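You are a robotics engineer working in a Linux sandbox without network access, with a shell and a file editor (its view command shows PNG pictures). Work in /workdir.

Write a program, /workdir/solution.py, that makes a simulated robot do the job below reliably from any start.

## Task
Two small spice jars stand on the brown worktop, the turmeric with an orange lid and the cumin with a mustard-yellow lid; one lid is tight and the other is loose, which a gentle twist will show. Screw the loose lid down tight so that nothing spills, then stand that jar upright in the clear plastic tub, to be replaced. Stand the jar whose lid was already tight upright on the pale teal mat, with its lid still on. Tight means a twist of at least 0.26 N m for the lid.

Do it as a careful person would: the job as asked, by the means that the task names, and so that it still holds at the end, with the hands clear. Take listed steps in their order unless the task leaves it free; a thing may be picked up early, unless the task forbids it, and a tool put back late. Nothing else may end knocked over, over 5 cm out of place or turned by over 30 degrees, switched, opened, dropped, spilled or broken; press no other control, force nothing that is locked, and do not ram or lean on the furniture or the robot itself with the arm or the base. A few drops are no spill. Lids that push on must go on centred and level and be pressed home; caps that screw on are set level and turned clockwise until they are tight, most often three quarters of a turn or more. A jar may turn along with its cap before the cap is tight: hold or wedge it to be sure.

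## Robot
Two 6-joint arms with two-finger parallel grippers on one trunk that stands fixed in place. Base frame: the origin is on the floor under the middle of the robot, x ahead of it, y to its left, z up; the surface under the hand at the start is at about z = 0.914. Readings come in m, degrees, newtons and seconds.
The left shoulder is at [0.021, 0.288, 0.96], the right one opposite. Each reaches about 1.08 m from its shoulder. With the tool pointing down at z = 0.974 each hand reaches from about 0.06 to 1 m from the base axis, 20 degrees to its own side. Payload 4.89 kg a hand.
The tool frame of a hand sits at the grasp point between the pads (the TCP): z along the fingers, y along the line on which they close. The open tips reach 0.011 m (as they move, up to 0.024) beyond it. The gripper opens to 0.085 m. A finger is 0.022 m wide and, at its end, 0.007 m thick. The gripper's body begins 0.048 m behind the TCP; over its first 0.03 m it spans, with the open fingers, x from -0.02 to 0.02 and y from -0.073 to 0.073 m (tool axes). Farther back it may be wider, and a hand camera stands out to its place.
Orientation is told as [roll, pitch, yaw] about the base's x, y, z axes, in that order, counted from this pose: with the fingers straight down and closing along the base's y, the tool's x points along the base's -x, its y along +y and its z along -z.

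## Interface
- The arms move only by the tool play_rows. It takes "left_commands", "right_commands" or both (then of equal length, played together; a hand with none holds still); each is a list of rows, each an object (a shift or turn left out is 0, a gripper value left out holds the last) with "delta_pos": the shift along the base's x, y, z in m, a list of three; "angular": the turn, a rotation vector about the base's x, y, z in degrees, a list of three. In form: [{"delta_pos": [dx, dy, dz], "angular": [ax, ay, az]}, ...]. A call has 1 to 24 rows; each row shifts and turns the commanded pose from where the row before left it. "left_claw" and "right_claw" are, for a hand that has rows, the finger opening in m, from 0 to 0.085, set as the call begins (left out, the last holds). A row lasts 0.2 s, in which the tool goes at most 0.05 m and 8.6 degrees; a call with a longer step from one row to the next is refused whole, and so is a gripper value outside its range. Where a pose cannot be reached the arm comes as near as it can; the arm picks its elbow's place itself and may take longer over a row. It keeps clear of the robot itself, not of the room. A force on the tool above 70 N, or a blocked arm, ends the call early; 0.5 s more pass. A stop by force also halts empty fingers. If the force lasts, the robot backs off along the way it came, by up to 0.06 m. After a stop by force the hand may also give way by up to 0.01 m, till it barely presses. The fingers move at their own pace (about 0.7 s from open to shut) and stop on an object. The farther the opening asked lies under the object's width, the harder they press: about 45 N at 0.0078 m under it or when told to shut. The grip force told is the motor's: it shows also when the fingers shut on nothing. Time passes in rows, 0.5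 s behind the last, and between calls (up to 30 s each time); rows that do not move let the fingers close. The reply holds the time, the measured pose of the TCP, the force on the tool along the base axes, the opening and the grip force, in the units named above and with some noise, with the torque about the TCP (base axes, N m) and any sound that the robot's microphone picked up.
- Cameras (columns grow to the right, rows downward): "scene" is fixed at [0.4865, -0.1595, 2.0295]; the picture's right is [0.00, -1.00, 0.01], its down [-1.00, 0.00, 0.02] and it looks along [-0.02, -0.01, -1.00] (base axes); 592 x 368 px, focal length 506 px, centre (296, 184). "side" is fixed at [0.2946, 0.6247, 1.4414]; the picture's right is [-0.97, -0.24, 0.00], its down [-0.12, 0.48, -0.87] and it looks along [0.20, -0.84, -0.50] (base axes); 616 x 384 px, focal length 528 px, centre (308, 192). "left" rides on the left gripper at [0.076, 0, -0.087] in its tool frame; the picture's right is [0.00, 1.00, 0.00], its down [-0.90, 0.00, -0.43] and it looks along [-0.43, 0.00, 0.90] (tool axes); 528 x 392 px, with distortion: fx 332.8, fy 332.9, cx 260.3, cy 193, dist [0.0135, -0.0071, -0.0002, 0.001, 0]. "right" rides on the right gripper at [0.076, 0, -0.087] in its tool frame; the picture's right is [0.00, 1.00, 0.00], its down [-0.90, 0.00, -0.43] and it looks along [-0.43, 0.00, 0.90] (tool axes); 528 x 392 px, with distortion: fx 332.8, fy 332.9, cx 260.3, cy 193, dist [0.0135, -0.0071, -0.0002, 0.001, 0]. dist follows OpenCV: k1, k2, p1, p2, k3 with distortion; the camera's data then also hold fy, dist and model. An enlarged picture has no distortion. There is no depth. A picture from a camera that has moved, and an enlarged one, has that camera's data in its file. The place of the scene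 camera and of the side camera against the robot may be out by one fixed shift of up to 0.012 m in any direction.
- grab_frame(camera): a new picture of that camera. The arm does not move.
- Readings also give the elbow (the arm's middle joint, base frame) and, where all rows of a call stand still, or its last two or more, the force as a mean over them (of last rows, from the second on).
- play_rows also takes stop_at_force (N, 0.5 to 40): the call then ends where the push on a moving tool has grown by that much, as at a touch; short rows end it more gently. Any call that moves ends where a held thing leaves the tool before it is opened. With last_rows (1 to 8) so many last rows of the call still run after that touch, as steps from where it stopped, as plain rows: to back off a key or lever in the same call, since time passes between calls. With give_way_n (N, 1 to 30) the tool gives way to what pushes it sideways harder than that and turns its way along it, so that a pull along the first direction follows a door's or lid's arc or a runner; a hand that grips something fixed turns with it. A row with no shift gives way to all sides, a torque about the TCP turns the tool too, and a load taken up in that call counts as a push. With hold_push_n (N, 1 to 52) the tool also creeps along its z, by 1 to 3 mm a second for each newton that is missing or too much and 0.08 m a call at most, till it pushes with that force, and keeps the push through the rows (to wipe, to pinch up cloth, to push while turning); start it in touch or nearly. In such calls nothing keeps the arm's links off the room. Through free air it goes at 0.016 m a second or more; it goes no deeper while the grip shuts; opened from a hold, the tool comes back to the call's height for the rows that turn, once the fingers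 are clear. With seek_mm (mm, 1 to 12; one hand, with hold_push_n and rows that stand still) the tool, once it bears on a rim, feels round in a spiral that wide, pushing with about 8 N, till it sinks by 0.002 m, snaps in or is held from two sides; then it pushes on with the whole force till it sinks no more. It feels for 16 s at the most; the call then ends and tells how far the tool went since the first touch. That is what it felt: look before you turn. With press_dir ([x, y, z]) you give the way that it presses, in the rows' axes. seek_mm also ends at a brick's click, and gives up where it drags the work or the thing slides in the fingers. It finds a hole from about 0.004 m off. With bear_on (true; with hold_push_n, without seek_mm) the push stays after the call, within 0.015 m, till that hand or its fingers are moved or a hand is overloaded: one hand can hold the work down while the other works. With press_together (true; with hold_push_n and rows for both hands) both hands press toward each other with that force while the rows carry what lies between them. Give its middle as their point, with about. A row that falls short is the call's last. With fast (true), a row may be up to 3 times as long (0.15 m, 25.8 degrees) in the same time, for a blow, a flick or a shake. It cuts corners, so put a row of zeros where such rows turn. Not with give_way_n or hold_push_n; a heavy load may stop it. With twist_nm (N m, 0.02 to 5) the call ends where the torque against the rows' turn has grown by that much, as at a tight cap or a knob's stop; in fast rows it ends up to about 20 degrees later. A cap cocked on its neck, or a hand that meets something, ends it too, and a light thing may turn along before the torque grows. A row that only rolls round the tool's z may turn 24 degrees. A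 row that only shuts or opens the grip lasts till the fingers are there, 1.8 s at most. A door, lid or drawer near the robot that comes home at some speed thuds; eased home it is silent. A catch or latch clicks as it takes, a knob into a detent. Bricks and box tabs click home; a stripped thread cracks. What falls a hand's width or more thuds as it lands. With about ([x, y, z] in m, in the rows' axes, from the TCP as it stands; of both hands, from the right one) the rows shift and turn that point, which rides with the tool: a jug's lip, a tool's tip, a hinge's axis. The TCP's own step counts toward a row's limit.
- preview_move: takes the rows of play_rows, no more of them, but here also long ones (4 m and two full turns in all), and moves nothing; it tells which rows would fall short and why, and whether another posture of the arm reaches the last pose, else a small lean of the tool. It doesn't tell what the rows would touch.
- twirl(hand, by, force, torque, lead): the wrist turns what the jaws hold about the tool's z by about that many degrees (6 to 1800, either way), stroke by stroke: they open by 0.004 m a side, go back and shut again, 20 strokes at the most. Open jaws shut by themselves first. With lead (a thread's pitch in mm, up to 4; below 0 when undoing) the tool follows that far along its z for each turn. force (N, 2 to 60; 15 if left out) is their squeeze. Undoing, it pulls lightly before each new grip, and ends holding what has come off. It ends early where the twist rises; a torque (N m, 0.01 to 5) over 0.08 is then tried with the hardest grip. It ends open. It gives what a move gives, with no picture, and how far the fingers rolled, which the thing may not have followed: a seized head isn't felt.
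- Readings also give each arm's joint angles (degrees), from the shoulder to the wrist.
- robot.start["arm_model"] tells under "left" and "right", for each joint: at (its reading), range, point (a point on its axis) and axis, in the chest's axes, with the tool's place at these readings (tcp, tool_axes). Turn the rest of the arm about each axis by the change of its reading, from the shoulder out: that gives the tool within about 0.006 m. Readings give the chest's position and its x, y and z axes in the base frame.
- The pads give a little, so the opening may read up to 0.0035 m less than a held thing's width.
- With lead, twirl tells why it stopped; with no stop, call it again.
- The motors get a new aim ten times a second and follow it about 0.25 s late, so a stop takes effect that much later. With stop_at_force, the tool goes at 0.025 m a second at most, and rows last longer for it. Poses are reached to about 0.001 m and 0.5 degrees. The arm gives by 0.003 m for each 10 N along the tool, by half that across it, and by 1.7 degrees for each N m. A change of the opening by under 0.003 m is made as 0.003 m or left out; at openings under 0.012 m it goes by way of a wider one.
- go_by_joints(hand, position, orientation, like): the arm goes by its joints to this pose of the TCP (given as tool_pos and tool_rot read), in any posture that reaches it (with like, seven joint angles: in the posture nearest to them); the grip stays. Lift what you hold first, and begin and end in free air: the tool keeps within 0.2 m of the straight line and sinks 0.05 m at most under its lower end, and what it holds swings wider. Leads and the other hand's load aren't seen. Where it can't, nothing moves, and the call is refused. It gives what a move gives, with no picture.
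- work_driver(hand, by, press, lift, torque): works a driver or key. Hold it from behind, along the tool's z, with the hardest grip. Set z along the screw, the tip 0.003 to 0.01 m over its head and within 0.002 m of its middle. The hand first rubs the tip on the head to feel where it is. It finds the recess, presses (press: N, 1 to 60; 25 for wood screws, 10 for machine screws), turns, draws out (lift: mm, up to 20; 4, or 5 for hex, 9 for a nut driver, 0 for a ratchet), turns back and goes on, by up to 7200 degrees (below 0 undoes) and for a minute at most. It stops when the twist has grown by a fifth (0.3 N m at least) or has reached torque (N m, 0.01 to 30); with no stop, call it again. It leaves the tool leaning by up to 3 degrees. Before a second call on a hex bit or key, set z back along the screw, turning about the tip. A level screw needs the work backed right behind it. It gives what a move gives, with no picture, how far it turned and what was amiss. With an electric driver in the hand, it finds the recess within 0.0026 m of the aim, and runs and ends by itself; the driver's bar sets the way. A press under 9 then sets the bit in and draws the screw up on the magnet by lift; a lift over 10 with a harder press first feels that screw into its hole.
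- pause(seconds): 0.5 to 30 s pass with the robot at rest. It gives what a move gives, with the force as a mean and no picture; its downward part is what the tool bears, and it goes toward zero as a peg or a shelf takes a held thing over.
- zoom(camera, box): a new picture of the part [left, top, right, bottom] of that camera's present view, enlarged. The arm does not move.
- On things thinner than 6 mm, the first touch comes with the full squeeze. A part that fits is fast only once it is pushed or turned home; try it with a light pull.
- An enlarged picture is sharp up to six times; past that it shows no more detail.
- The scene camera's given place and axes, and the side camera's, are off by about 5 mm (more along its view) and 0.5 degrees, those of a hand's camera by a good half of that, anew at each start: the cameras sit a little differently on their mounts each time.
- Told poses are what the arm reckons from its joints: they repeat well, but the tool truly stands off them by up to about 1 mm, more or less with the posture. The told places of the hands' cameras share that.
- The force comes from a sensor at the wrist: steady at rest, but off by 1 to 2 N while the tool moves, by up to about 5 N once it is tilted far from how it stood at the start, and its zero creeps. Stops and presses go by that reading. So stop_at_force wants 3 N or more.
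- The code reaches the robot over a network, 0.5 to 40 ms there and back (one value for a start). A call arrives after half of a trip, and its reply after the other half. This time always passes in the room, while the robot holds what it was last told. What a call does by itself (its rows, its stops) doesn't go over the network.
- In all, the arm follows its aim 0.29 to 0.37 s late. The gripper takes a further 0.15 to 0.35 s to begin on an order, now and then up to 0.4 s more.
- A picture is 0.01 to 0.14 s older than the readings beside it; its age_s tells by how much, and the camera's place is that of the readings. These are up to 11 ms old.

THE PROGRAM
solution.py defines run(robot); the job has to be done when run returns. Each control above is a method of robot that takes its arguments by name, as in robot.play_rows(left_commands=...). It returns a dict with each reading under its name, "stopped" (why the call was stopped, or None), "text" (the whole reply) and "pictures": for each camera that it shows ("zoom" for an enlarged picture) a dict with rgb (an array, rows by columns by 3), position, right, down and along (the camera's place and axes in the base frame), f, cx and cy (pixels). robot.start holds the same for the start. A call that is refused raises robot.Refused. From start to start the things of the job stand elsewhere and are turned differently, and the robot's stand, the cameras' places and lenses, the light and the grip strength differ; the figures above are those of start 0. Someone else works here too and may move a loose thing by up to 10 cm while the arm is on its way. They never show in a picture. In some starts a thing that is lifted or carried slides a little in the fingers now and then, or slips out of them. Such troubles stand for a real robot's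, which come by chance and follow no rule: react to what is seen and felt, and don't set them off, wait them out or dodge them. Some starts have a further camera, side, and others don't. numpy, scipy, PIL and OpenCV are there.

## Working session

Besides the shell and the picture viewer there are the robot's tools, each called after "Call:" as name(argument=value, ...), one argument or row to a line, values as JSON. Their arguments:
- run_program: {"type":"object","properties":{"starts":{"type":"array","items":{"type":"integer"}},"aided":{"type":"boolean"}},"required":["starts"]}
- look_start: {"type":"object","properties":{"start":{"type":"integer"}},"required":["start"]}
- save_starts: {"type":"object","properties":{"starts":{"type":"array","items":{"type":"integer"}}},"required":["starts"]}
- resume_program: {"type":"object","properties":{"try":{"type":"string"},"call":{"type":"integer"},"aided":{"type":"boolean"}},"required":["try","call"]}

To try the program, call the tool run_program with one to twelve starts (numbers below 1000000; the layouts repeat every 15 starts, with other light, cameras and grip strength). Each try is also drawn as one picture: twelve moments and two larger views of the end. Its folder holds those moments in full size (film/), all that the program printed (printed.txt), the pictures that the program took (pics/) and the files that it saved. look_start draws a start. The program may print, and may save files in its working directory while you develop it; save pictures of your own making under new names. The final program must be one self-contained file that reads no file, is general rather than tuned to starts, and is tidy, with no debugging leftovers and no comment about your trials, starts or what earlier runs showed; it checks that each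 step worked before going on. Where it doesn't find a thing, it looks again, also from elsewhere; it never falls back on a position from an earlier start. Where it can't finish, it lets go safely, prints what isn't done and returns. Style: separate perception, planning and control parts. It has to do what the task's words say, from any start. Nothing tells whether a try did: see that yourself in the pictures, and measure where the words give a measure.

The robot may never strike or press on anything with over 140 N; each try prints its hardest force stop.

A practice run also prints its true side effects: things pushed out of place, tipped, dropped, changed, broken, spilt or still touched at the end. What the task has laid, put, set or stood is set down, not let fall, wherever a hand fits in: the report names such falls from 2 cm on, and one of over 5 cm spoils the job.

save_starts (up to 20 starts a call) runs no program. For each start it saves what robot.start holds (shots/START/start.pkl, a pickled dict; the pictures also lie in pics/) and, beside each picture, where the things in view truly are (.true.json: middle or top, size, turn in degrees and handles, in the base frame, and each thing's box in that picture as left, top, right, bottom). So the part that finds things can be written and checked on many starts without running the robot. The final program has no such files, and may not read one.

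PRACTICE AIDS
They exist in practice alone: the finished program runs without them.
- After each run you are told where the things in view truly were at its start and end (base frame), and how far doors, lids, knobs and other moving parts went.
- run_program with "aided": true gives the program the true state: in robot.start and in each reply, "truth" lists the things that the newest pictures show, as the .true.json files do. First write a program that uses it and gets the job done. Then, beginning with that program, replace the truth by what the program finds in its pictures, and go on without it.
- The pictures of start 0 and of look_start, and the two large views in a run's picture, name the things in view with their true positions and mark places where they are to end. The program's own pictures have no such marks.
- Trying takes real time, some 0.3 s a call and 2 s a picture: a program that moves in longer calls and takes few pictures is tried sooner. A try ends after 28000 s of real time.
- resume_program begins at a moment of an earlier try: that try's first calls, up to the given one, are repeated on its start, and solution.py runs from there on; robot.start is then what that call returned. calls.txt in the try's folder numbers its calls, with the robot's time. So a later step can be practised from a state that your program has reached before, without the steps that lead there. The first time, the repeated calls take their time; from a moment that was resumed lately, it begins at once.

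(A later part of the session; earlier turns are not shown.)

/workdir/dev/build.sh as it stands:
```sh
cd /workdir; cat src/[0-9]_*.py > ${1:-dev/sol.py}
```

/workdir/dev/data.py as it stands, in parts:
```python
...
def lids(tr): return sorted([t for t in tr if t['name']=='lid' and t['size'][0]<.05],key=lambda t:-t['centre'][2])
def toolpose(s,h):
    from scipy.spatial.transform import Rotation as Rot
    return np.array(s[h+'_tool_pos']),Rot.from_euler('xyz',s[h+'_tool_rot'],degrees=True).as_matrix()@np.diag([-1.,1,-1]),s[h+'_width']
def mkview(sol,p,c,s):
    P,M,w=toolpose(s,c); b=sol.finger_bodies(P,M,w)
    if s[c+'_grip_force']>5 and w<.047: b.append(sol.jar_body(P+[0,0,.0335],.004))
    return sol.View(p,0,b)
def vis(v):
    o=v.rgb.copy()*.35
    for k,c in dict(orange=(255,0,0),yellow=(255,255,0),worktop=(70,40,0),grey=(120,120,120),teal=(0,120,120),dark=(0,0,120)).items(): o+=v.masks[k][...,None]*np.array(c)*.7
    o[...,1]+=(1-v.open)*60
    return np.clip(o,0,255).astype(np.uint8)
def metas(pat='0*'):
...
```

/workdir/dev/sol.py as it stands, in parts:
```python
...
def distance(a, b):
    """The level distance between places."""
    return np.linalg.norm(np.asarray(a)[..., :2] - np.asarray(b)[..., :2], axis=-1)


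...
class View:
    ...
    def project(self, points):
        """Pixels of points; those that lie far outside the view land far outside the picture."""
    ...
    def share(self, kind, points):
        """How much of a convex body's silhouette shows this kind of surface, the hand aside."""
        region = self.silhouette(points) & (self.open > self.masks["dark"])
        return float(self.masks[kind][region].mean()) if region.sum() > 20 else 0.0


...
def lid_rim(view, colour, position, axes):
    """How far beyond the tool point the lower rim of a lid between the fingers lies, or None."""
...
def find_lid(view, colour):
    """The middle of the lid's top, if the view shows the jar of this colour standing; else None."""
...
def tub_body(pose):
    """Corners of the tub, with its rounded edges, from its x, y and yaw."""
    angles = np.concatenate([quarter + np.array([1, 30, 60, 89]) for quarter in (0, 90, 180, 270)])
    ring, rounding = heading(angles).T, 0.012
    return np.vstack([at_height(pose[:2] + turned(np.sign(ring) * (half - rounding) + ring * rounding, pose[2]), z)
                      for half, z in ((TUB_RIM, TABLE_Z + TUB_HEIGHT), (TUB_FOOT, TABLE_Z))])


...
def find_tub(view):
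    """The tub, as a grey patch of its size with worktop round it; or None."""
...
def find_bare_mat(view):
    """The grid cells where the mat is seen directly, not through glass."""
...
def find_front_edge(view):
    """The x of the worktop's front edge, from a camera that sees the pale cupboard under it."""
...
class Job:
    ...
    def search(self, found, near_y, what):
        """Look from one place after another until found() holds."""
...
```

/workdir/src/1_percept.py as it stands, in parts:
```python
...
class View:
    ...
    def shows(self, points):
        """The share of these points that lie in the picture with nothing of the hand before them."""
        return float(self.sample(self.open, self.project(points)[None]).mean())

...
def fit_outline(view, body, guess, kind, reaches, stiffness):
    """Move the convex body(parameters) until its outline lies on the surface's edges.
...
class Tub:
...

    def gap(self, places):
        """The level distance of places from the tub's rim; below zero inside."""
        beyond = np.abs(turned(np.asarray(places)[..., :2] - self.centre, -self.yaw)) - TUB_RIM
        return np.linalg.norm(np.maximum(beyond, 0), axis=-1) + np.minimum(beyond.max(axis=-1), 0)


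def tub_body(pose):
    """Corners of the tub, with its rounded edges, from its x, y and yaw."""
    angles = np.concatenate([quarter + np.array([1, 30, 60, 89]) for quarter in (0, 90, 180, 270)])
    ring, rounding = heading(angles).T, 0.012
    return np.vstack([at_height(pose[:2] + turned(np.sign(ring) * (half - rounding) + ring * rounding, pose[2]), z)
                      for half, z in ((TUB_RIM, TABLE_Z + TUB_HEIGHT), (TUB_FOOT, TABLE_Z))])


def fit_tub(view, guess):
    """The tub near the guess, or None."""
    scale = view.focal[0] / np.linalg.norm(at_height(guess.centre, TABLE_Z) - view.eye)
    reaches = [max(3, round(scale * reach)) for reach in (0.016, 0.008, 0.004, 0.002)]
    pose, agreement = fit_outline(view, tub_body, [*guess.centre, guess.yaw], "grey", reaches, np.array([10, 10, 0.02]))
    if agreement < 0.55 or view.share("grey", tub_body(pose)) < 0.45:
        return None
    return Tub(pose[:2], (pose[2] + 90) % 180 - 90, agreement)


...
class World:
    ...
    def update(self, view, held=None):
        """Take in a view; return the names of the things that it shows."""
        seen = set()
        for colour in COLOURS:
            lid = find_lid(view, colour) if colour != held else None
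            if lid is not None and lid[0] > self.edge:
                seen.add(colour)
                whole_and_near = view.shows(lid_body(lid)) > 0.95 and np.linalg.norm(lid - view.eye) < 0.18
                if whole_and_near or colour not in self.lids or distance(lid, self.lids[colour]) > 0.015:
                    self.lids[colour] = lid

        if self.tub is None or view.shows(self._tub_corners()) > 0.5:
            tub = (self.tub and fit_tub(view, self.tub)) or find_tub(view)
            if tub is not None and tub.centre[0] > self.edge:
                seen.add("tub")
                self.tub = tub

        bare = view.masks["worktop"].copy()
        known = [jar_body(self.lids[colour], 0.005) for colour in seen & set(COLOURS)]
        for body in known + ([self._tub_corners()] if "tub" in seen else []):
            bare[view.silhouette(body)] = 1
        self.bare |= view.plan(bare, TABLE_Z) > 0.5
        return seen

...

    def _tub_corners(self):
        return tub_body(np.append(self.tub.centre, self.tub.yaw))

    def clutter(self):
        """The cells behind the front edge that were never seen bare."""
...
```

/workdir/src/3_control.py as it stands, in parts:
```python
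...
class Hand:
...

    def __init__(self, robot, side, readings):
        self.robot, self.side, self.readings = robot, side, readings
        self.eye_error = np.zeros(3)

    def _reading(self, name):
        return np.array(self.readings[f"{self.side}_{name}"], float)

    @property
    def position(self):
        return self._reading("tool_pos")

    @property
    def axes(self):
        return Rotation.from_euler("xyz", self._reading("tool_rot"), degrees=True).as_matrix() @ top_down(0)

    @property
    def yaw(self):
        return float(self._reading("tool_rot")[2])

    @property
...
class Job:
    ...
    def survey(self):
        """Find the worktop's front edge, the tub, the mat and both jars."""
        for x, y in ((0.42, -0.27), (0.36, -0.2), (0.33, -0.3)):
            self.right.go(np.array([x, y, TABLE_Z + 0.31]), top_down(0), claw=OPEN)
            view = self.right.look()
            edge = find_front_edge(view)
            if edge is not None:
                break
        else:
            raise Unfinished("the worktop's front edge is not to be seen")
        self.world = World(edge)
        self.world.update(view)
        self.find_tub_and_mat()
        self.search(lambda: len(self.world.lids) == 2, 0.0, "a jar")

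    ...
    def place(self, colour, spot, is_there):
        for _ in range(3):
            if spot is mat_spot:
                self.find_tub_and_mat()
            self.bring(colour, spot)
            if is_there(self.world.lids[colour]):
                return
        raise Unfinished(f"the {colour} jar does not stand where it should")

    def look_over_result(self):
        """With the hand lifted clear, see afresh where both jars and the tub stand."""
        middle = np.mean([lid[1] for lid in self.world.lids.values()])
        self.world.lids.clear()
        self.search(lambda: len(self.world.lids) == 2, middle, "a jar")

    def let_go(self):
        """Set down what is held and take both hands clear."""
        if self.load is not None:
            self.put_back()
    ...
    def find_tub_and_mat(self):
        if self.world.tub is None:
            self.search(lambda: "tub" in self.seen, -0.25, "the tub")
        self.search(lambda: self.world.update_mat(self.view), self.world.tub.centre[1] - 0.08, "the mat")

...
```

Call:
run_program(
  starts=[20,21,23,24,26,33],
  aided=true,
)

```text
start 20: the program ran to its end; ended at 205 s after 173 calls; force stops 0; side effects: none; picture: runs/013_start20/film.png
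truly, at the start (base frame, m): spice jar middle [0.682, 0.029, 0.964], turned 56.0 degrees; notions tub top [0.59, -0.25, 0.918], turned -94.0 degrees; spice jar middle [0.596, 0.053, 0.964], turned -144.0 degrees; drying mat middle [0.78, -0.455, 0.917], turned -90.0 degrees; lid middle [0.596, 0.053, 1.008], turned -144.0 degrees; notions tub middle [0.59, -0.25, 0.939], turned -90.0 degrees; pitcher lid middle [0.821, -0.247, 1.171], turned -62.0 degrees; lid middle [0.682, 0.029, 1.011], turned 56.0 degrees; glass jar middle [0.75, -0.412, 1.012], turned -90.0 degrees; water pitcher middle [0.812, -0.231, 1.039], turned -62.0 degrees; microwave start button middle [0.722, 0.189, 1.444], slid to -0.0 (shut 0.0, open 0.002); microwave stop button middle [0.722, 0.233, 1.444], slid to -0.0 (shut 0.0, open 0.002)
truly, at the end (base frame, m): spice jar middle [0.592, -0.239, 0.968], turned 29.0 degrees; notions tub top [0.592, -0.239, 0.918], turned -94.0 degrees; spice jar middle [0.613, -0.39, 0.97], turned -144.0 degrees; drying mat middle [0.78, -0.455, 0.917], turned -90.0 degrees; lid middle [0.613, -0.39, 1.014], turned -144.0 degrees; lid middle [0.592, -0.239, 1.013], turned 129.0 degrees; pitcher lid middle [0.821, -0.247, 1.171], turned -62.0 degrees; glass jar middle [0.75, -0.412, 1.012], turned -90.0 degrees; notions tub middle [0.592, -0.239, 0.939], turned -90.0 degrees; water pitcher middle [0.812, -0.231, 1.039], turned -62.0 degrees; mixing bowl middle [0.905, -0.472, 1.074], turned -90.0 degrees; coffee machine switch middle [0.865, -0.158, 0.932], turned to -7.0 degrees (shut -7.0, open 7.0); cooking pot middle [0.905, -0.472, 0.99], turned -90.0 degrees; coffee jug middle [0.921, -0.1, 1.02], turned 180.0 degrees; tea towel middle [0.429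, 0.363, 0.726], its own corners [[0.416, 0.467, 0.6], [0.421, 0.27, 0.592], [0.446, 0.264, 0.635], [0.445, 0.459, 0.631]], 9% lying open; coffee machine lid middle [0.988, -0.1, 1.22], turned to -0.0 degrees (shut 0.0, open 100.0)
truly, parts that move: microwave start button slides from 0 (shut) to 2 (open) mm: -0 at the start, -0 to -0 on the way, -0 at the end; microwave stop button slides from 0 (shut) to 2 (open) mm: -0 at the start, -0 to -0 on the way, -0 at the end; coffee machine switch turns from -7 (shut) to 7 (open) degrees: -7 at the start, -7 to -7 on the way, -7 at the end; corner cupboard drawer slides from 0 (shut) to 380 (open) mm: 0 at the start, 0 to 0 on the way, 0 at the end; coffee machine lid turns from 0 (shut) to 100 (open) degrees: -0 at the start, -0 to -0 on the way, -0 at the end; pan cupboard drawer slides from 0 (shut) to 380 (open) mm: 0 at the start, 0 to 0 on the way, 0 at the end
drop 1.17
Done: the orange lid was loose and is tight; its jar is in the tub, the yellow one on the mat.
calls 173 pics 61 t 204.9 cpu 7

start 21: the program ran to its end; ended at 221 s after 183 calls; force stops 0; side effects: none; picture: runs/013_start21/film.png
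truly, at the start (base frame, m): spice jar middle [0.51, -0.036, 0.964], turned 5.0 degrees; notions tub top [0.54, -0.3, 0.918], turned -94.0 degrees; spice jar middle [0.621, -0.046, 0.964], turned 10.0 degrees; drying mat middle [0.73, -0.505, 0.917], turned -90.0 degrees; lid middle [0.51, -0.036, 1.011], turned 5.0 degrees; lid middle [0.621, -0.046, 1.008], turned 10.0 degrees; notions tub middle [0.54, -0.3, 0.939], turned -90.0 degrees; microwave start button middle [0.672, 0.14, 1.444], slid to -0.0 (shut 0.0, open 0.002); glass jar middle [0.7, -0.462, 1.012], turned -90.0 degrees; microwave stop button middle [0.672, 0.184, 1.444], slid to -0.0 (shut 0.0, open 0.002); pitcher lid middle [0.771, -0.297, 1.171], turned -62.0 degrees; water pitcher middle [0.762, -0.281, 1.039], turned -62.0 degrees
truly, at the end (base frame, m): spice jar middle [0.539, -0.3, 0.968], turned -15.0 degrees; spice jar middle [0.563, -0.439, 0.97], turned 15.0 degrees; drying mat middle [0.73, -0.505, 0.917], turned -90.0 degrees; lid middle [0.539, -0.3, 1.013], turned 83.0 degrees; lid middle [0.563, -0.439, 1.014], turned 15.0 degrees; pitcher lid middle [0.771, -0.297, 1.171], turned -62.0 degrees; notions tub middle [0.54, -0.3, 0.939], turned -90.0 degrees; water pitcher middle [0.762, -0.281, 1.039], turned -62.0 degrees; glass jar middle [0.7, -0.462, 1.012], turned -90.0 degrees; coffee machine switch middle [0.815, -0.208, 0.932], turned to -7.0 degrees (shut -7.0, open 7.0); mixing bowl middle [0.855, -0.522, 1.074], turned -90.0 degrees; tea towel middle [0.379, 0.313, 0.726], its own corners [[0.366, 0.417, 0.6], [0.371, 0.22, 0.592], [0.396, 0.214, 0.635], [0.395, 0.409, 0.631]], 9% lying open; coffee jug middle [0.871, -0.15, 1.02], turned 180.0 degrees; cooking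 pot middle [0.855, -0.522, 0.99], turned -90.0 degrees; coffee machine lid middle [0.938, -0.149, 1.22], turned to -0.0 degrees (shut 0.0, open 100.0)
truly, parts that move: microwave start button slides from 0 (shut) to 2 (open) mm: -0 at the start, -0 to -0 on the way, -0 at the end; microwave stop button slides from 0 (shut) to 2 (open) mm: -0 at the start, -0 to -0 on the way, -0 at the end; coffee machine switch turns from -7 (shut) to 7 (open) degrees: -7 at the start, -7 to -7 on the way, -7 at the end; coffee machine lid turns from 0 (shut) to 100 (open) degrees: -0 at the start, -0 to -0 on the way, -0 at the end; front right burner knob turns from 0 (shut) to -180 (open) degrees: 0 at the start, 0 to 0 on the way, 0 at the end; pan cupboard drawer slides from 0 (shut) to 380 (open) mm: 0 at the start, 0 to 0 on the way, 0 at the end; corner cupboard drawer slides from 0 (shut) to 380 (open) mm: 0 at the start, 0 to 0 on the way, 0 at the end
drop 0.14
Done: the orange lid was loose and is tight; its jar is in the tub, the yellow one on the mat.
calls 183 pics 62 t 220.7 cpu 8

start 23: the program ran to its end; ended at 255 s after 203 calls; force stops 0; side effects: none; picture: runs/013_start23/film.png
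truly, at the start (base frame, m): spice jar middle [0.7, -0.022, 0.964], turned 11.0 degrees; notions tub top [0.54, -0.25, 0.918], turned -94.0 degrees; spice jar middle [0.54, 0.023, 0.964], turned 42.0 degrees; drying mat middle [0.73, -0.455, 0.917], turned -90.0 degrees; lid middle [0.54, 0.023, 1.008], turned 42.0 degrees; notions tub middle [0.54, -0.25, 0.939], turned -90.0 degrees; lid middle [0.7, -0.022, 1.011], turned 11.0 degrees; pitcher lid middle [0.771, -0.247, 1.171], turned -62.0 degrees; glass jar middle [0.7, -0.412, 1.012], turned -90.0 degrees; water pitcher middle [0.762, -0.231, 1.039], turned -62.0 degrees; mixing bowl middle [0.855, -0.472, 1.074], turned -90.0 degrees
truly, at the end (base frame, m): spice jar middle [0.539, -0.25, 0.968], turned -15.0 degrees; notions tub top [0.54, -0.249, 0.918], turned -94.0 degrees; spice jar middle [0.562, -0.39, 0.97], turned 45.0 degrees; drying mat middle [0.73, -0.455, 0.917], turned -90.0 degrees; lid middle [0.562, -0.39, 1.014], turned 45.0 degrees; lid middle [0.539, -0.25, 1.013], turned 83.0 degrees; pitcher lid middle [0.771, -0.247, 1.171], turned -62.0 degrees; glass jar middle [0.7, -0.412, 1.012], turned -90.0 degrees; notions tub middle [0.54, -0.249, 0.939], turned -90.0 degrees; water pitcher middle [0.762, -0.231, 1.039], turned -62.0 degrees; mixing bowl middle [0.855, -0.472, 1.074], turned -90.0 degrees; cooking pot middle [0.855, -0.472, 0.99], turned -90.0 degrees; coffee machine switch middle [0.815, -0.158, 0.932], turned to -7.0 degrees (shut -7.0, open 7.0); tea towel middle [0.379, 0.363, 0.726], its own corners [[0.366, 0.467, 0.6], [0.371, 0.27, 0.592], [0.396, 0.264, 0.635], [0.395, 0.459, 0.631]], 9% lying open; coffee jug middle [0.871, -0.1, 1.02], turned 180.0 degrees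; corner cupboard drawer middle [0.671, -0.403, 0.766], slid to 0.0 (shut 0.0, open 0.38)
truly, parts that move: coffee machine switch turns from -7 (shut) to 7 (open) degrees: -7 at the start, -7 to -7 on the way, -7 at the end; corner cupboard drawer slides from 0 (shut) to 380 (open) mm: 0 at the start, 0 to 0 on the way, 0 at the end; coffee machine lid turns from 0 (shut) to 100 (open) degrees: -0 at the start, -0 to -0 on the way, -0 at the end; pan cupboard drawer slides from 0 (shut) to 380 (open) mm: 0 at the start, 0 to 0 on the way, 0 at the end
drop 0.96
Done: the orange lid was loose and is tight; its jar is in the tub, the yellow one on the mat.
calls 203 pics 69 t 254.6 cpu 8

start 24: the program ran to its end; ended at 216 s after 166 calls; force stops 0; side effects: none; picture: runs/013_start24/film.png
truly, at the start (base frame, m): spice jar middle [0.64, 0.001, 0.964], turned 79.0 degrees; notions tub top [0.49, -0.25, 0.918], turned -94.0 degrees; spice jar middle [0.516, 0.001, 0.964], turned 170.0 degrees; drying mat middle [0.68, -0.455, 0.917], turned -90.0 degrees; lid middle [0.516, 0.001, 1.008], turned 170.0 degrees; pitcher lid middle [0.721, -0.247, 1.171], turned -62.0 degrees; notions tub middle [0.49, -0.25, 0.939], turned -90.0 degrees; glass jar middle [0.65, -0.412, 1.012], turned -90.0 degrees; lid middle [0.64, 0.001, 1.011], turned 79.0 degrees; water pitcher middle [0.712, -0.231, 1.039], turned -62.0 degrees; mixing bowl middle [0.805, -0.472, 1.074], turned -90.0 degrees
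truly, at the end (base frame, m): spice jar middle [0.488, -0.25, 0.968], turned 56.0 degrees; notions tub top [0.49, -0.25, 0.918], turned -94.0 degrees; spice jar middle [0.511, -0.389, 0.97], turned 167.0 degrees; drying mat middle [0.68, -0.455, 0.917], turned -90.0 degrees; lid middle [0.511, -0.389, 1.014], turned 167.0 degrees; lid middle [0.488, -0.25, 1.013], turned 154.0 degrees; pitcher lid middle [0.721, -0.247, 1.171], turned -62.0 degrees; glass jar middle [0.65, -0.412, 1.012], turned -90.0 degrees; notions tub middle [0.49, -0.25, 0.939], turned -90.0 degrees; water pitcher middle [0.712, -0.231, 1.039], turned -62.0 degrees; mixing bowl middle [0.805, -0.472, 1.074], turned -90.0 degrees; coffee machine switch middle [0.765, -0.158, 0.932], turned to -7.0 degrees (shut -7.0, open 7.0); cooking pot middle [0.805, -0.472, 0.99], turned -90.0 degrees; tea towel middle [0.329, 0.363, 0.726], its own corners [[0.316, 0.467, 0.6], [0.321, 0.27, 0.592], [0.346, 0.264, 0.635], [0.345, 0.459, 0.631]], 9% lying open; coffee jug middle [0.821, -0.1, 1.02], turned 180.0 degrees; corner cupboard drawer middle [0.621, -0.403, 0.766], slid to 0.0 (shut 0.0, open 0.38)
truly, parts that move: coffee machine switch turns from -7 (shut) to 7 (open) degrees: -7 at the start, -7 to -7 on the way, -7 at the end; corner cupboard drawer slides from 0 (shut) to 380 (open) mm: 0 at the start, 0 to 0 on the way, 0 at the end; coffee machine lid turns from 0 (shut) to 100 (open) degrees: -0 at the start, -0 to -0 on the way, -0 at the end; pan cupboard drawer slides from 0 (shut) to 380 (open) mm: 0 at the start, 0 to 0 on the way, 0 at the end
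drop 1.26
Done: the orange lid was loose and is tight; its jar is in the tub, the yellow one on the mat.
calls 166 pics 57 t 216.2 cpu 7

start 26: the program ran to its end; ended at 188 s after 159 calls; force stops 0; side effects: none; picture: runs/013_start26/film.png
truly, at the start (base frame, m): spice jar middle [0.577, -0.087, 0.964], turned 50.0 degrees; notions tub top [0.59, -0.3, 0.918], turned -94.0 degrees; spice jar middle [0.675, -0.076, 0.964], turned 101.0 degrees; drying mat middle [0.78, -0.505, 0.917], turned -90.0 degrees; lid middle [0.577, -0.087, 1.011], turned 50.0 degrees; lid middle [0.675, -0.076, 1.008], turned 101.0 degrees; notions tub middle [0.59, -0.3, 0.939], turned -90.0 degrees; pitcher lid middle [0.821, -0.297, 1.171], turned -62.0 degrees; glass jar middle [0.75, -0.462, 1.012], turned -90.0 degrees; water pitcher middle [0.812, -0.281, 1.039], turned -62.0 degrees; microwave start button middle [0.722, 0.14, 1.444], slid to -0.0 (shut 0.0, open 0.002); microwave stop button middle [0.722, 0.184, 1.444], slid to -0.0 (shut 0.0, open 0.002)
truly, at the end (base frame, m): spice jar middle [0.591, -0.29, 0.968], turned 29.0 degrees; notions tub top [0.59, -0.29, 0.918], turned -95.0 degrees; spice jar middle [0.61, -0.442, 0.97], turned 101.0 degrees; drying mat middle [0.78, -0.505, 0.917], turned -90.0 degrees; lid middle [0.591, -0.29, 1.013], turned 128.0 degrees; lid middle [0.61, -0.442, 1.014], turned 101.0 degrees; pitcher lid middle [0.821, -0.297, 1.171], turned -62.0 degrees; notions tub middle [0.59, -0.29, 0.939], turned -91.0 degrees; water pitcher middle [0.812, -0.281, 1.039], turned -62.0 degrees; glass jar middle [0.75, -0.462, 1.012], turned -90.0 degrees; coffee machine switch middle [0.865, -0.208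, 0.932], turned to -7.0 degrees (shut -7.0, open 7.0); mixing bowl middle [0.905, -0.522, 1.074], turned -90.0 degrees; tea towel middle [0.429, 0.313, 0.726], its own corners [[0.416, 0.417, 0.6], [0.421, 0.22, 0.592], [0.446, 0.214, 0.635], [0.445, 0.409, 0.631]], 9% lying open; coffee jug middle [0.921, -0.15, 1.02], turned 180.0 degrees; cooking pot middle [0.905, -0.522, 0.99], turned -90.0 degrees; coffee machine lid middle [0.988, -0.149, 1.22], turned to -0.0 degrees (shut 0.0, open 100.0)
truly, parts that move: microwave start button slides from 0 (shut) to 2 (open) mm: -0 at the start, -0 to -0 on the way, -0 at the end; microwave stop button slides from 0 (shut) to 2 (open) mm: -0 at the start, -0 to -0 on the way, -0 at the end; coffee machine switch turns from -7 (shut) to 7 (open) degrees: -7 at the start, -7 to -7 on the way, -7 at the end; coffee machine lid turns from 0 (shut) to 100 (open) degrees: -0 at the start, -0 to -0 on the way, -0 at the end; pan cupboard drawer slides from 0 (shut) to 380 (open) mm: 0 at the start, 0 to 0 on the way, 0 at the end; corner cupboard drawer slides from 0 (shut) to 380 (open) mm: 0 at the start, 0 to 0 on the way, 0 at the end
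drop 1.14
Done: the orange lid was loose and is tight; its jar is in the tub, the yellow one on the mat.
calls 159 pics 54 t 188.3 cpu 7

start 33: the program ran to its end; ended at 196 s after 164 calls; force stops 0; side effects: none; picture: runs/013_start33/film.png
truly, at the start (base frame, m): spice jar middle [0.455, -0.013, 0.964], turned -176.0 degrees; notions tub top [0.49, -0.25, 0.918], turned -94.0 degrees; spice jar middle [0.473, 0.112, 0.964], turned -166.0 degrees; drying mat middle [0.68, -0.455, 0.917], turned -90.0 degrees; lid middle [0.473, 0.112, 1.008], turned -166.0 degrees; lid middle [0.455, -0.013, 1.011], turned -176.0 degrees; pitcher lid middle [0.721, -0.247, 1.171], turned -62.0 degrees; notions tub middle [0.49, -0.25, 0.939], turned -90.0 degrees; water pitcher middle [0.712, -0.231, 1.039], turned -62.0 degrees; glass jar middle [0.65, -0.412, 1.012], turned -90.0 degrees; microwave start button middle [0.622, 0.19, 1.444], slid to -0.0 (shut 0.0, open 0.002); microwave stop button middle [0.622, 0.234, 1.444], slid to -0.0 (shut 0.0, open 0.002); mixing bowl middle [0.805, -0.472, 1.074], turned -90.0 degrees; front right burner knob middle [0.88, 0.215, 1.12], turned to 0.0 degrees (shut 0.0, open -180.0); coffee jug middle [0.821, -0.1, 1.02], turned 180.0 degrees
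truly, at the end (base frame, m): spice jar middle [0.489, -0.239, 0.968], turned -74.0 degrees; notions tub top [0.49, -0.239, 0.918], turned -96.0 degrees; spice jar middle [0.514, -0.39, 0.97], turned -150.0 degrees; drying mat middle [0.68, -0.455, 0.917], turned -90.0 degrees; lid middle [0.514, -0.39, 1.014], turned -150.0 degrees; lid middle [0.489, -0.239, 1.013], turned 25.0 degrees; pitcher lid middle [0.721, -0.247, 1.171], turned -62.0 degrees; glass jar middle [0.65, -0.412, 1.012], turned -90.0 degrees; notions tub middle [0.49, -0.239, 0.939], turned -92.0 degrees; water pitcher middle [0.712, -0.231, 1.039], turned -62.0 degrees; mixing bowl middle [0.805, -0.472, 1.074], turned -90.0 degrees; coffee machine switch middle [0.765, -0.158, 0.932], turned to -7.0 degrees (shut -7.0, open 7.0); cooking pot middle [0.805, -0.472, 0.99], turned -90.0 degrees; tea towel middle [0.329, 0.363, 0.726], its own corners [[0.316, 0.467, 0.6], [0.321, 0.27, 0.592], [0.346, 0.264, 0.635], [0.345, 0.459, 0.631]], 9% lying open; coffee jug middle [0.821, -0.1, 1.02], turned 180.0 degrees; corner cupboard drawer middle [0.621, -0.403, 0.766], slid to 0.0 (shut 0.0, open 0.38)
truly, parts that move: microwave start button slides from 0 (shut) to 2 (open) mm: -0 at the start, -0 to -0 on the way, -0 at the end; microwave stop button slides from 0 (shut) to 2 (open) mm: -0 at the start, -0 to -0 on the way, -0 at the end; front right burner knob turns from 0 (shut) to -180 (open) degrees: 0 at the start, 0 to 0 on the way, 0 at the end; coffee machine switch turns from -7 (shut) to 7 (open) degrees: -7 at the start, -7 to -7 on the way, -7 at the end; corner cupboard drawer slides from 0 (shut) to 380 (open) mm: 0 at the start, 0 to 0 on the way, 0 at the end; coffee machine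 lid turns from 0 (shut) to 100 (open) degrees: -0 at the start, -0 to -0 on the way, -0 at the end; pan cupboard drawer slides from 0 (shut) to 380 (open) mm: 0 at the start, 0 to 0 on the way, 0 at the end
drop 1.12
Done: the orange lid was loose and is tight; its jar is in the tub, the yellow one on the mat.
calls 164 pics 58 t 195.6 cpu 8
```

```bash
cd /workdir; python dev/sum.py 013; for d in runs/013*; do grep -A3 DROP $d/log.txt | cut -c1-190 | sed -n '1p;4p'; done
```

```text
013_start20 T 0.4 search 6 eye ['[ 0.3 -0.9 -3. ]'] | | 109MOVED notions tub [0.59, -0.25, 0.939]->[0.592, -0.24, 0.939] None | | drop 
013_start21 T 0.46 search 6 eye ['[-0.7  0.5 -0.1]'] | 14@1.004 | | 4@1.007 4@1.061 47@1.061 | | 14@1.005 | drop 
013_start23 T 0.42 search 6 eye ['[ 1.3 -0.6 -1.9]'] | 10@1.006 | | 26@1.059 | 4@1.006 4@1.061 4@1.062 | 6@1.005 | drop 
013_start24 T 0.43 search 6 eye ['[ 0.5 -1.7 -2.4]'] | | 48@1.059 | | drop 
013_start26 T 0.4 search 6 eye ['[-1.7  0.2 -2. ]'] | | 100MOVED notions tub [0.59, -0.3, 0.939]->[0.59, -0.29, 0.939] None | | drop 
013_start33 T 0.42 search 6 eye ['[ 1.  -0.2 -7.4]'] | | 100MOVED notions tub [0.49, -0.25, 0.939]->[0.49, -0.239, 0.939] None | | drop 
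   > DROP frac 1.17
110 147.5 bring/carry r [0.5897, -0.2069, 1.0573] y0 w0.0467 g0 F[0.1, 0.5, 0.2] T0.00   J[0.593, -0.235, 0.968] t0 J[0.596, 0.053, 0.964] t0 L[1.013, 1.008]
   > DROP frac 0.14
117 149.2 bring/carry r [0.5382, -0.2047, 1.0611] y0 w0.0472 g0 F[0.5, -0.4, 0.5] T-0.02   J[0.54, -0.205, 0.964] t0 J[0.621, -0.046, 0.964] t0 L[1.009, 1.008]
   > DROP frac 0.96
122 170.2 bring/carry r [0.5387, -0.1959, 1.0581] y0 w0.0474 g0 F[-0.3, -0.1, 0.1] T0.00   J[0.535, -0.196, 1.013] t5 J[0.54, 0.023, 0.964] t0 L[1.058, 1.008]
   > DROP frac 1.26
109 159.0 bring/carry r [0.4867, -0.213, 1.0593] y0 w0.0472 g0 F[-0.1, 0.4, -0.4] T0.00   J[0.487, -0.214, 0.968] t0 J[0.516, 0.001, 0.964] t0 L[1.013, 1.008]
   > DROP frac 1.14
101 133.9 bring/carry r [0.5895, -0.2566, 1.0572] y-0 w0.0471 g0 F[0.4, 0.8, -0.7] T0.00   J[0.591, -0.289, 0.968] t0 J[0.675, -0.076, 0.964] t0 L[1.013, 1.008]
   > DROP frac 1.12
101 134.0 bring/carry r [0.4896, -0.2048, 1.0583] y-0 w0.0472 g0 F[-0.2, 0.1, -0.2] T0.00   J[0.478, -0.239, 0.968] t0 J[0.473, 0.112, 0.964] t0 L[1.013, 1.008]
```

```bash
cd /workdir; for d in runs/01[0-3]*; do grep "> seen" $d/log.txt | tail -1 | grep -c "'orange', 'tub', 'yellow'"; done | sort | uniq -c; python - <<'E'
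import glob,re,collections
c=collections.Counter()
for d in glob.glob('/workdir/runs/01[0-3]*'):
    L=open(d+'/log.txt').read().split('\n')
    for i,l in enumerate(L):
        if '> seen' in l:
            prev=[x for x in L[:i] if ' r [' in x][-1]; tag=prev.split()[2]; p=eval(re.search(r' r (\[.*?\])',prev).group(1))
            if 'search' in tag: c[(tag,round(p[1],1),l[l.index('['):l.index(']')+1])]+=1
            if 'hover' in tag: c[(tag,'o' if "'orange'" in l.split(']')[0] or "'yellow'" in l.split(']')[0] else 'none')]+=1
for k in sorted(c,key=str): print(k,c[k])
E
```

```text
     29 1
('hover/travel', 'o') 378
('search/travel', -0.1, "['orange', 'tub']") 1
('search/travel', -0.2, '[]') 1
('search/travel', -0.3, "['orange', 'tub', 'yellow']") 33
('search/travel', -0.3, "['orange', 'tub']") 25
('search/travel', -0.3, "['tub', 'yellow']") 6
('search/travel', -0.3, "['tub']") 51
('search/travel', -0.3, '[]') 2
('search/travel', 0.0, "['orange', 'yellow']") 58
```

```bash
cd /workdir; sh dev/build.sh; cat > dev/t6.py <<'E'
import sys; sys.path.insert(0,'/workdir/dev')
from data import *; import sol, cv2
R=[]
for d,n,st,c,pf,tr,rd,f in metas(sys.argv[1]):
    P,M,w=toolpose(rd,'right')
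    if P[2]<1.15 or P[1]>-.15: continue
    T=[t for t in tr if t['name']=='notions tub' and 'centre' in t]
    v=mkview(sol,pf(),'right',rd); t=sol.find_tub(v)
    sh=v.share('grey',sol.tub_body(np.append(t.centre,t.yaw))) if t else 0
    R.append((t.agreement if t else 0,sh,d,n,f[-13:]))
R.sort(); print(len(R)); print([(round(a,2),round(b,2),d,n,f) for a,b,d,n,f in R[:10]]); print(np.percentile([r[0] for r in R],[10,50]).round(2), np.percentile([r[1] for r in R],[3,10,50]).round(2))
E
python dev/t6.py '01[0-2]*'
```

```text
140
[(0, 0, '010_start7', 5, '006_right.png'), (0, 0, '010_start7', 7, '009_right.png'), (0, 0, '010_start7', 9, '011_right.png'), (0, 0, '010_start7', 13, '016_right.png'), (0, 0, '010_start7', 23, '028_right.png'), (0, 0, '010_start7', 25, '031_right.png'), (0, 0, '010_start7', 193, '225_right.png'), (np.float64(0.57), 1.0, '011_start33', 7, '008_right.png'), (np.float64(0.6), 1.0, '011_start33', 19, '022_right.png'), (np.float64(0.61), 0.75, '010_start7', 142, '169_right.png')]
[0.85 0.97] [0.   0.77 0.99]
```

```bash
cd /workdir; cat > dev/t7.py <<'E'
import sys; sys.path.insert(0,'/workdir/dev')
from data import *; import sol, cv2
want=[x.split(':') for x in sys.argv[1:]]; ims=[]
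for pat,k in want:
  for d,n,st,c,pf,tr,rd,f in metas(pat):
    if n!=int(k): continue
    p=pf(); v=mkview(sol,p,'right',rd); o=vis(v); raw=p['rgb'].copy()
    for t in tr:
        if t['name']=='notions tub' and 'centre' in t:
            h=cv2.convexHull(np.rint(v.project(sol.tub_body(np.array([*t['centre'][:2],0])))).astype(np.int32)); cv2.polylines(o,[h],True,(0,255,0))
    ims.append(np.vstack([raw,o])[...,::-1])
cv2.imwrite('/tmp/a.png',np.hstack(ims))
E
python dev/t7.py 010_start7:5 010_start7:25 011_start33:7; grep -m12 "> seen" runs/010_start7/log.txt | cut -c1-140
```

```text
   > seen [] {} tub None
   > seen [] {} tub None
   > seen [] {} tub None
   > seen ['orange', 'tub'] {'o': [0.5751, 0.0895, 1.0093]} tub [0.539, -0.249, -0.082]
   > seen [] {'o': [0.5751, 0.0895, 1.0093]} tub [0.539, -0.249, -0.082]
   > seen ['orange', 'yellow'] {'o': [0.5751, 0.0895, 1.0093], 'y': [0.6677, 0.0561, 1.0062]} tub [0.539, -0.249, -0.082]
   > seen ['orange', 'yellow'] {'o': [0.5752, 0.0883, 1.0106], 'y': [0.6677, 0.0561, 1.0062]} tub [0.539, -0.249, -0.082]
   > seen ['tub'] {} tub [0.537, -0.251, 0.266]
   > seen ['tub'] {} tub [0.537, -0.251, 0.089]
   > seen ['orange', 'yellow'] {'o': [0.5751, 0.0906, 1.0125], 'y': [0.6656, 0.0555, 1.0147]} tub [0.537, -0.251, 0.089]
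   > seen ['orange', 'yellow'] {'o': [0.5734, 0.0884, 1.0189], 'y': [0.6656, 0.0555, 1.0147]} tub [0.537, -0.251, 0.089]
   > seen ['orange', 'yellow'] {'o': [0.5723, 0.0886, 1.0186], 'y': [0.6652, 0.0553, 1.0155]} tub [0.537, -0.251, 0.089]
```

View /tmp/a.png

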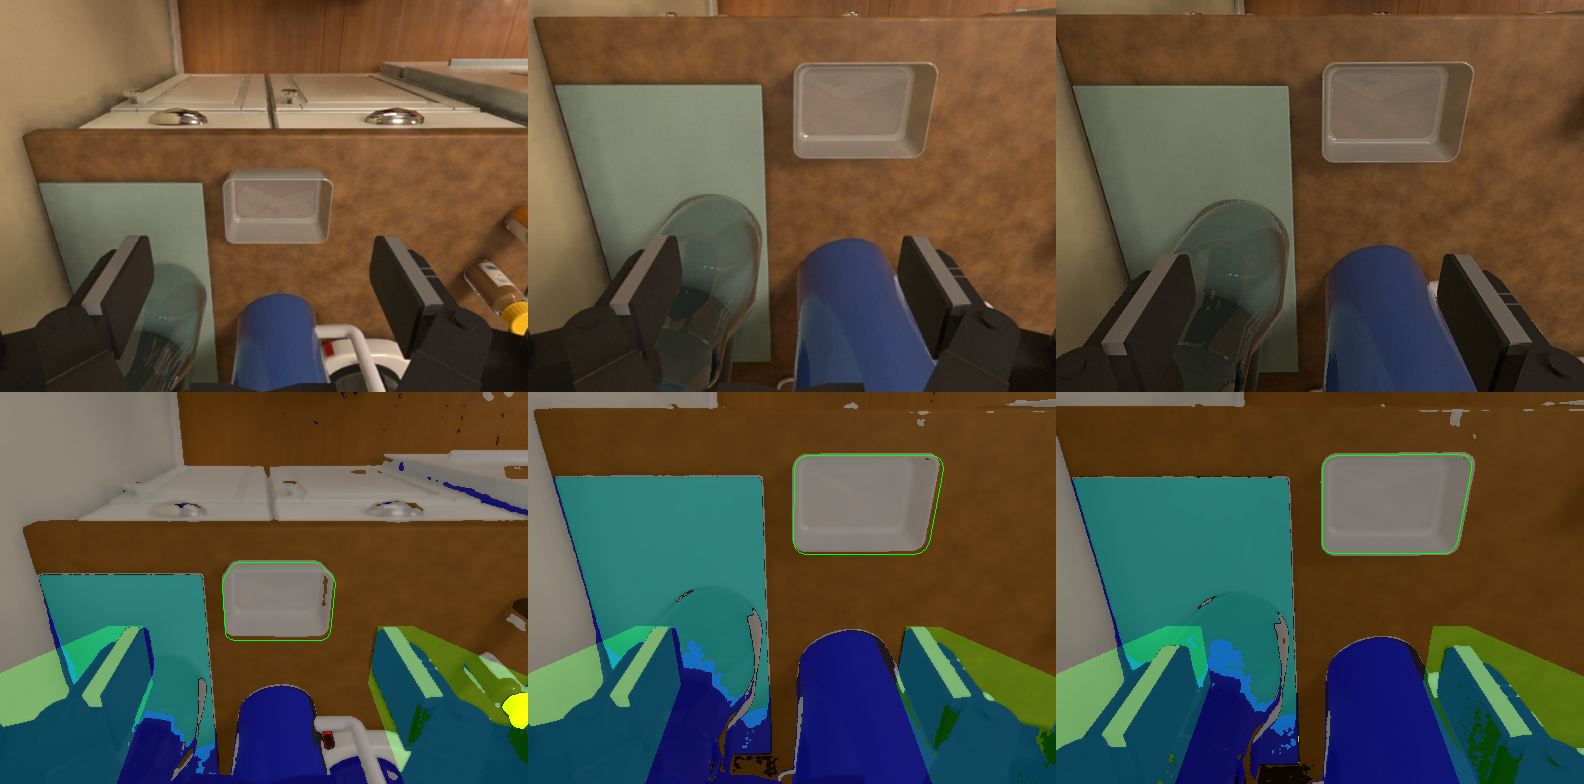

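```bash
cd /workdir; python - <<'E'
def sub(p,a,b):
    s=open(p).read(); assert s.count(a)==1,(p,a,s.count(a)); open(p,'w').write(s.replace(a,b))
H,P,L,C='src/0_head.py','src/1_percept.py','src/2_plan.py','src/3_control.py'
sub(P,'''    """Corners of the tub, with its rounded edges, from its x, y and yaw."""''','''    """Corners of the tub, with its rounded edges, from its x, y, yaw and seeming height over the worktop."""''')
sub(P,'''ring * rounding, pose[2]), z)''','''ring * rounding, pose[2]), z + pose[3])''')
sub(P,'''    pose, agreement = fit_outline(view, tub_body, [*guess.centre, guess.yaw], "grey", reaches, np.array([10, 10, 0.02]))
    if agreement < 0.55 or view.share("grey", tub_body(pose)) < 0.45:''','''    pose, agreement = fit_outline(view, tub_body, guess.pose, "grey", reaches, np.array([10, 10, 0.02, 200]))
    if agreement < 0.55 or abs(pose[3]) > 0.025 or view.share("grey", tub_body(pose)) < 0.45:''')
sub(P,'''    def gap(self, places):''','''    @property
    def pose(self):
        return np.array([*self.centre, self.yaw, 0.0])

    def gap(self, places):''')
sub(P,'''    def _tub_corners(self):
        return tub_body(np.append(self.tub.centre, self.tub.yaw))

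''','')
s=open(P).read().replace("self._tub_corners()","tub_body(self.tub.pose)"); open(P,'w').write(s)
sub(C,'''        if self.world.tub is None:
            self.search(lambda: "tub" in self.seen, -0.25, "the tub")
        self.search(''','''        self.search(lambda: "tub" in self.seen, self.right.position[1], "the tub")
        self.search(''')
sub(C,'''            if spot is mat_spot:
                self.find_tub_and_mat()
''','''            self.find_tub_and_mat()
''')
sub(C,'''        self.search(lambda: len(self.world.lids) == 2, middle, "a jar")

    def let_go''','''        self.search(lambda: len(self.world.lids) == 2, middle, "a jar")
        if "tub" not in self.seen:
            self.search(lambda: "tub" in self.seen, self.world.tub.centre[1], "the tub")

    def let_go''')
sub(C,'''        self.search(lambda: "tub" in self.seen, self.right.position[1], "the tub")''','''        near_y = self.right.position[1] if self.world.tub is None else self.world.tub.centre[1]
        self.search(lambda: "tub" in self.seen, near_y, "the tub")''')
E
sed -i 's/sol.tub_body(np.append(t.centre,t.yaw))/sol.tub_body(t.pose)/' dev/t6.py; sh dev/build.sh; python dev/t6.py '01[0-2]*'
cat > dev/t8.py <<'E'
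import sys; sys.path.insert(0,'/workdir/dev')
from data import *; import sol, re
E=[];miss=0;eyes={}
for d,n,st,c,pf,tr,rd,f in metas(sys.argv[1]):
    P,M,w=toolpose(rd,'right')
    T=[t for t in tr if t['name']=='notions tub' and 'centre' in t]
    if not T or n<20 or n%3: continue
    if d not in eyes: eyes[d]=np.array([float(x) for x in re.findall(r'> eye \[(.*?)\]',open(f'/workdir/runs/{d}/log.txt').read())[-1].split()])/1000
    v=mkview(sol,pf(),'right',rd); v.eye=v.eye-M@eyes[d]
    g=sol.Tub(np.array(T[0]['centre'][:2])+[.002,-.002],1.)
    s=v.shows(sol.tub_body(g.pose))
    if s<=.5: continue
    t=sol.fit_tub(v,g) or sol.find_tub(v)
    if t is None: miss+=1; continue
    E.append((np.linalg.norm(t.centre-T[0]['centre'][:2])*1000,abs(t.yaw),d,n,round(s,2)))
E.sort(reverse=True); print(len(E),'miss',miss,np.percentile([e[0] for e in E],[50,90,99]).round(1),np.percentile([e[1] for e in E],[50,90,100]).round(1)); print([(round(float(e[0]),1),)+e[2:] for e in E[:6]])
E
python dev/t8.py '01[0-2]*'
```

```text
140
[(np.float64(0.87), 0.75, '011_start30', 159, '187_right.png'), (np.float64(0.88), 0.76, '011_start30', 114, '138_right.png'), (np.float64(0.89), 0.81, '011_start21', 150, '177_right.png'), (np.float64(0.9), 0.98, '011_start26', 5, '006_right.png'), (np.float64(0.91), 0.96, '011_start21', 5, '006_right.png'), (np.float64(0.91), 0.97, '011_start21', 7, '008_right.png'), (np.float64(0.91), 1.0, '011_start20', 19, '023_right.png'), (np.float64(0.92), 0.75, '011_start33', 153, '179_right.png'), (np.float64(0.92), 0.76, '011_start33', 111, '132_right.png'), (np.float64(0.92), 0.78, '010_start8', 156, '183_right.png')]
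[0.93 0.97] [0.75 0.77 0.97]
66 miss 2 [1.6 3.8 5.7] [0.2 0.5 0.9]
[(6.4, '011_start28', 57, 0.53), (5.3, '011_start21', 54, 0.56), (5.1, '012_start38', 54, 0.59), (4.8, '012_start32', 54, 0.56), (4.7, '010_start13', 57, 0.57), (4.5, '012_start31', 54, 0.56)]
```

```bash
cd /workdir; cat > dev/t9.py <<'E'
import sys; sys.path.insert(0,'/workdir/dev')
from data import *; import sol, cv2, collections, re
from multiprocessing import Pool
cv2.setNumThreads(1)
def pert(p,k,rng):
    a=p['rgb'].astype(np.float32)
    if k=='dark': a*=.7
    if k=='bright': a*=1.3
    if k=='warm': a*=[1.07,1,.9]
    if k=='cool': a*=[.93,1,1.1]
    if k=='green': a*=[1,1.07,1]
    if k=='pink': a*=[1,.93,1]
    if k=='blur': a=cv2.GaussianBlur(a,(0,0),1.2)
    if k=='grain': a+=rng.normal(0,7,a.shape)
    if k=='gam+': a=255*(a/255)**1.15
    if k=='gam-': a=255*(a/255)**.87
    return {**p,'rgb':np.clip(a,0,255).astype(np.uint8)}
K=['none','dark','bright','warm','cool','green','pink','blur','grain','gam+','gam-']
def job(d0):
  out=[]; rng=np.random.default_rng(0); seen=collections.Counter()
  eye=np.array([float(x) for x in re.findall(r'> eye \[(.*?)\]',open(f'/workdir/runs/{d0}/log.txt').read())[-1].split()])/1000
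  for d,n,st,c,pf,tr,rd,f in metas(d0):
    P,M,w=toolpose(rd,'right'); L=[t for t in lids(tr) if np.hypot(*(np.array(t['centre'])-P)[:2])<.01]
    kind='edge' if P[2]>1.21 else 'mat' if P[2]>1.15 and P[1]<-.3 else 'far' if P[2]>1.15 else 'rim' if L and L[0]['centre'][2]>P[2] and 'grip_lid' not in st else 'hover' if L and P[2]>1.05 else None
    if kind is None: continue
    key=(kind,round(P[1],1)); seen[key]+=1
    if seen[key]>1: continue
    p=pf(); ref=None
    for k in K:
        v=mkview(sol,pert(p,k,rng),'right',rd); v.eye=v.eye-M@eye
        if kind=='edge':
            r=sol.find_front_edge(v); ref=r if k=='none' else ref; ok=r is not None and abs(r-ref)<.005 and sol.find_tub(v) is not None
        if kind=='mat':
            r=sol.find_bare_mat(v); ref=r if k=='none' else ref; ok=(r^ref).sum()<.25*ref.sum() and sol.find_tub(v) is not None
        if kind in('far','hover'):
            r=[sol.find_lid(v,c) for c in sol.COLOURS]
            ok=all(any(x is not None and sol.distance(x,t['centre'])<(.004 if kind=='hover' else .015) for x in r) for t in (L if kind=='hover' else lids(tr)))
        if kind=='rim':
            r=[sol.lid_rim(v,c,P,M) for c in sol.COLOURS]
            if k=='none': ci=int(np.argmin([9 if x is None else abs(x-(P[2]-L[0]['centre'][2]+.009)) for x in r])); ref=r[ci]
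            ok=r[ci] is not None and abs(r[ci]-ref)<.003
        out.append((kind,k,ok,d,n))
  return out
ds=[os.path.basename(x) for x in sorted(glob.glob('/workdir/runs/'+sys.argv[1]))]
with Pool(os.cpu_count()) as pool: R=sum(pool.map(job,ds),[])
for kind in('edge','mat','far','hover','rim'):
    print(kind,sum(r[0]==kind and r[1]=='none' for r in R),{k:sum(not r[2] for r in R if r[:2]==(kind,k)) for k in K})
pickle.dump(R,open('/tmp/t9.pkl','wb'))
E
nproc; time python dev/t9.py '01[0-2]*'
```

```text
2
edge 23 {'none': 0, 'dark': 0, 'bright': 0, 'warm': 0, 'cool': 0, 'green': 0, 'pink': 0, 'blur': 0, 'grain': 0, 'gam+': 0, 'gam-': 0}
mat 23 {'none': 0, 'dark': 0, 'bright': 0, 'warm': 0, 'cool': 0, 'green': 0, 'pink': 0, 'blur': 0, 'grain': 9, 'gam+': 0, 'gam-': 0}
far 25 {'none': 2, 'dark': 2, 'bright': 4, 'warm': 2, 'cool': 2, 'green': 2, 'pink': 2, 'blur': 2, 'grain': 2, 'gam+': 2, 'gam-': 3}
hover 102 {'none': 0, 'dark': 0, 'bright': 3, 'warm': 0, 'cool': 0, 'green': 0, 'pink': 0, 'blur': 0, 'grain': 0, 'gam+': 0, 'gam-': 2}
rim 126 {'none': 0, 'dark': 0, 'bright': 0, 'warm': 0, 'cool': 0, 'green': 0, 'pink': 0, 'blur': 0, 'grain': 0, 'gam+': 0, 'gam-': 55}
real	3m57.684s
user	7m45.137s
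sys	0m0.547s
```

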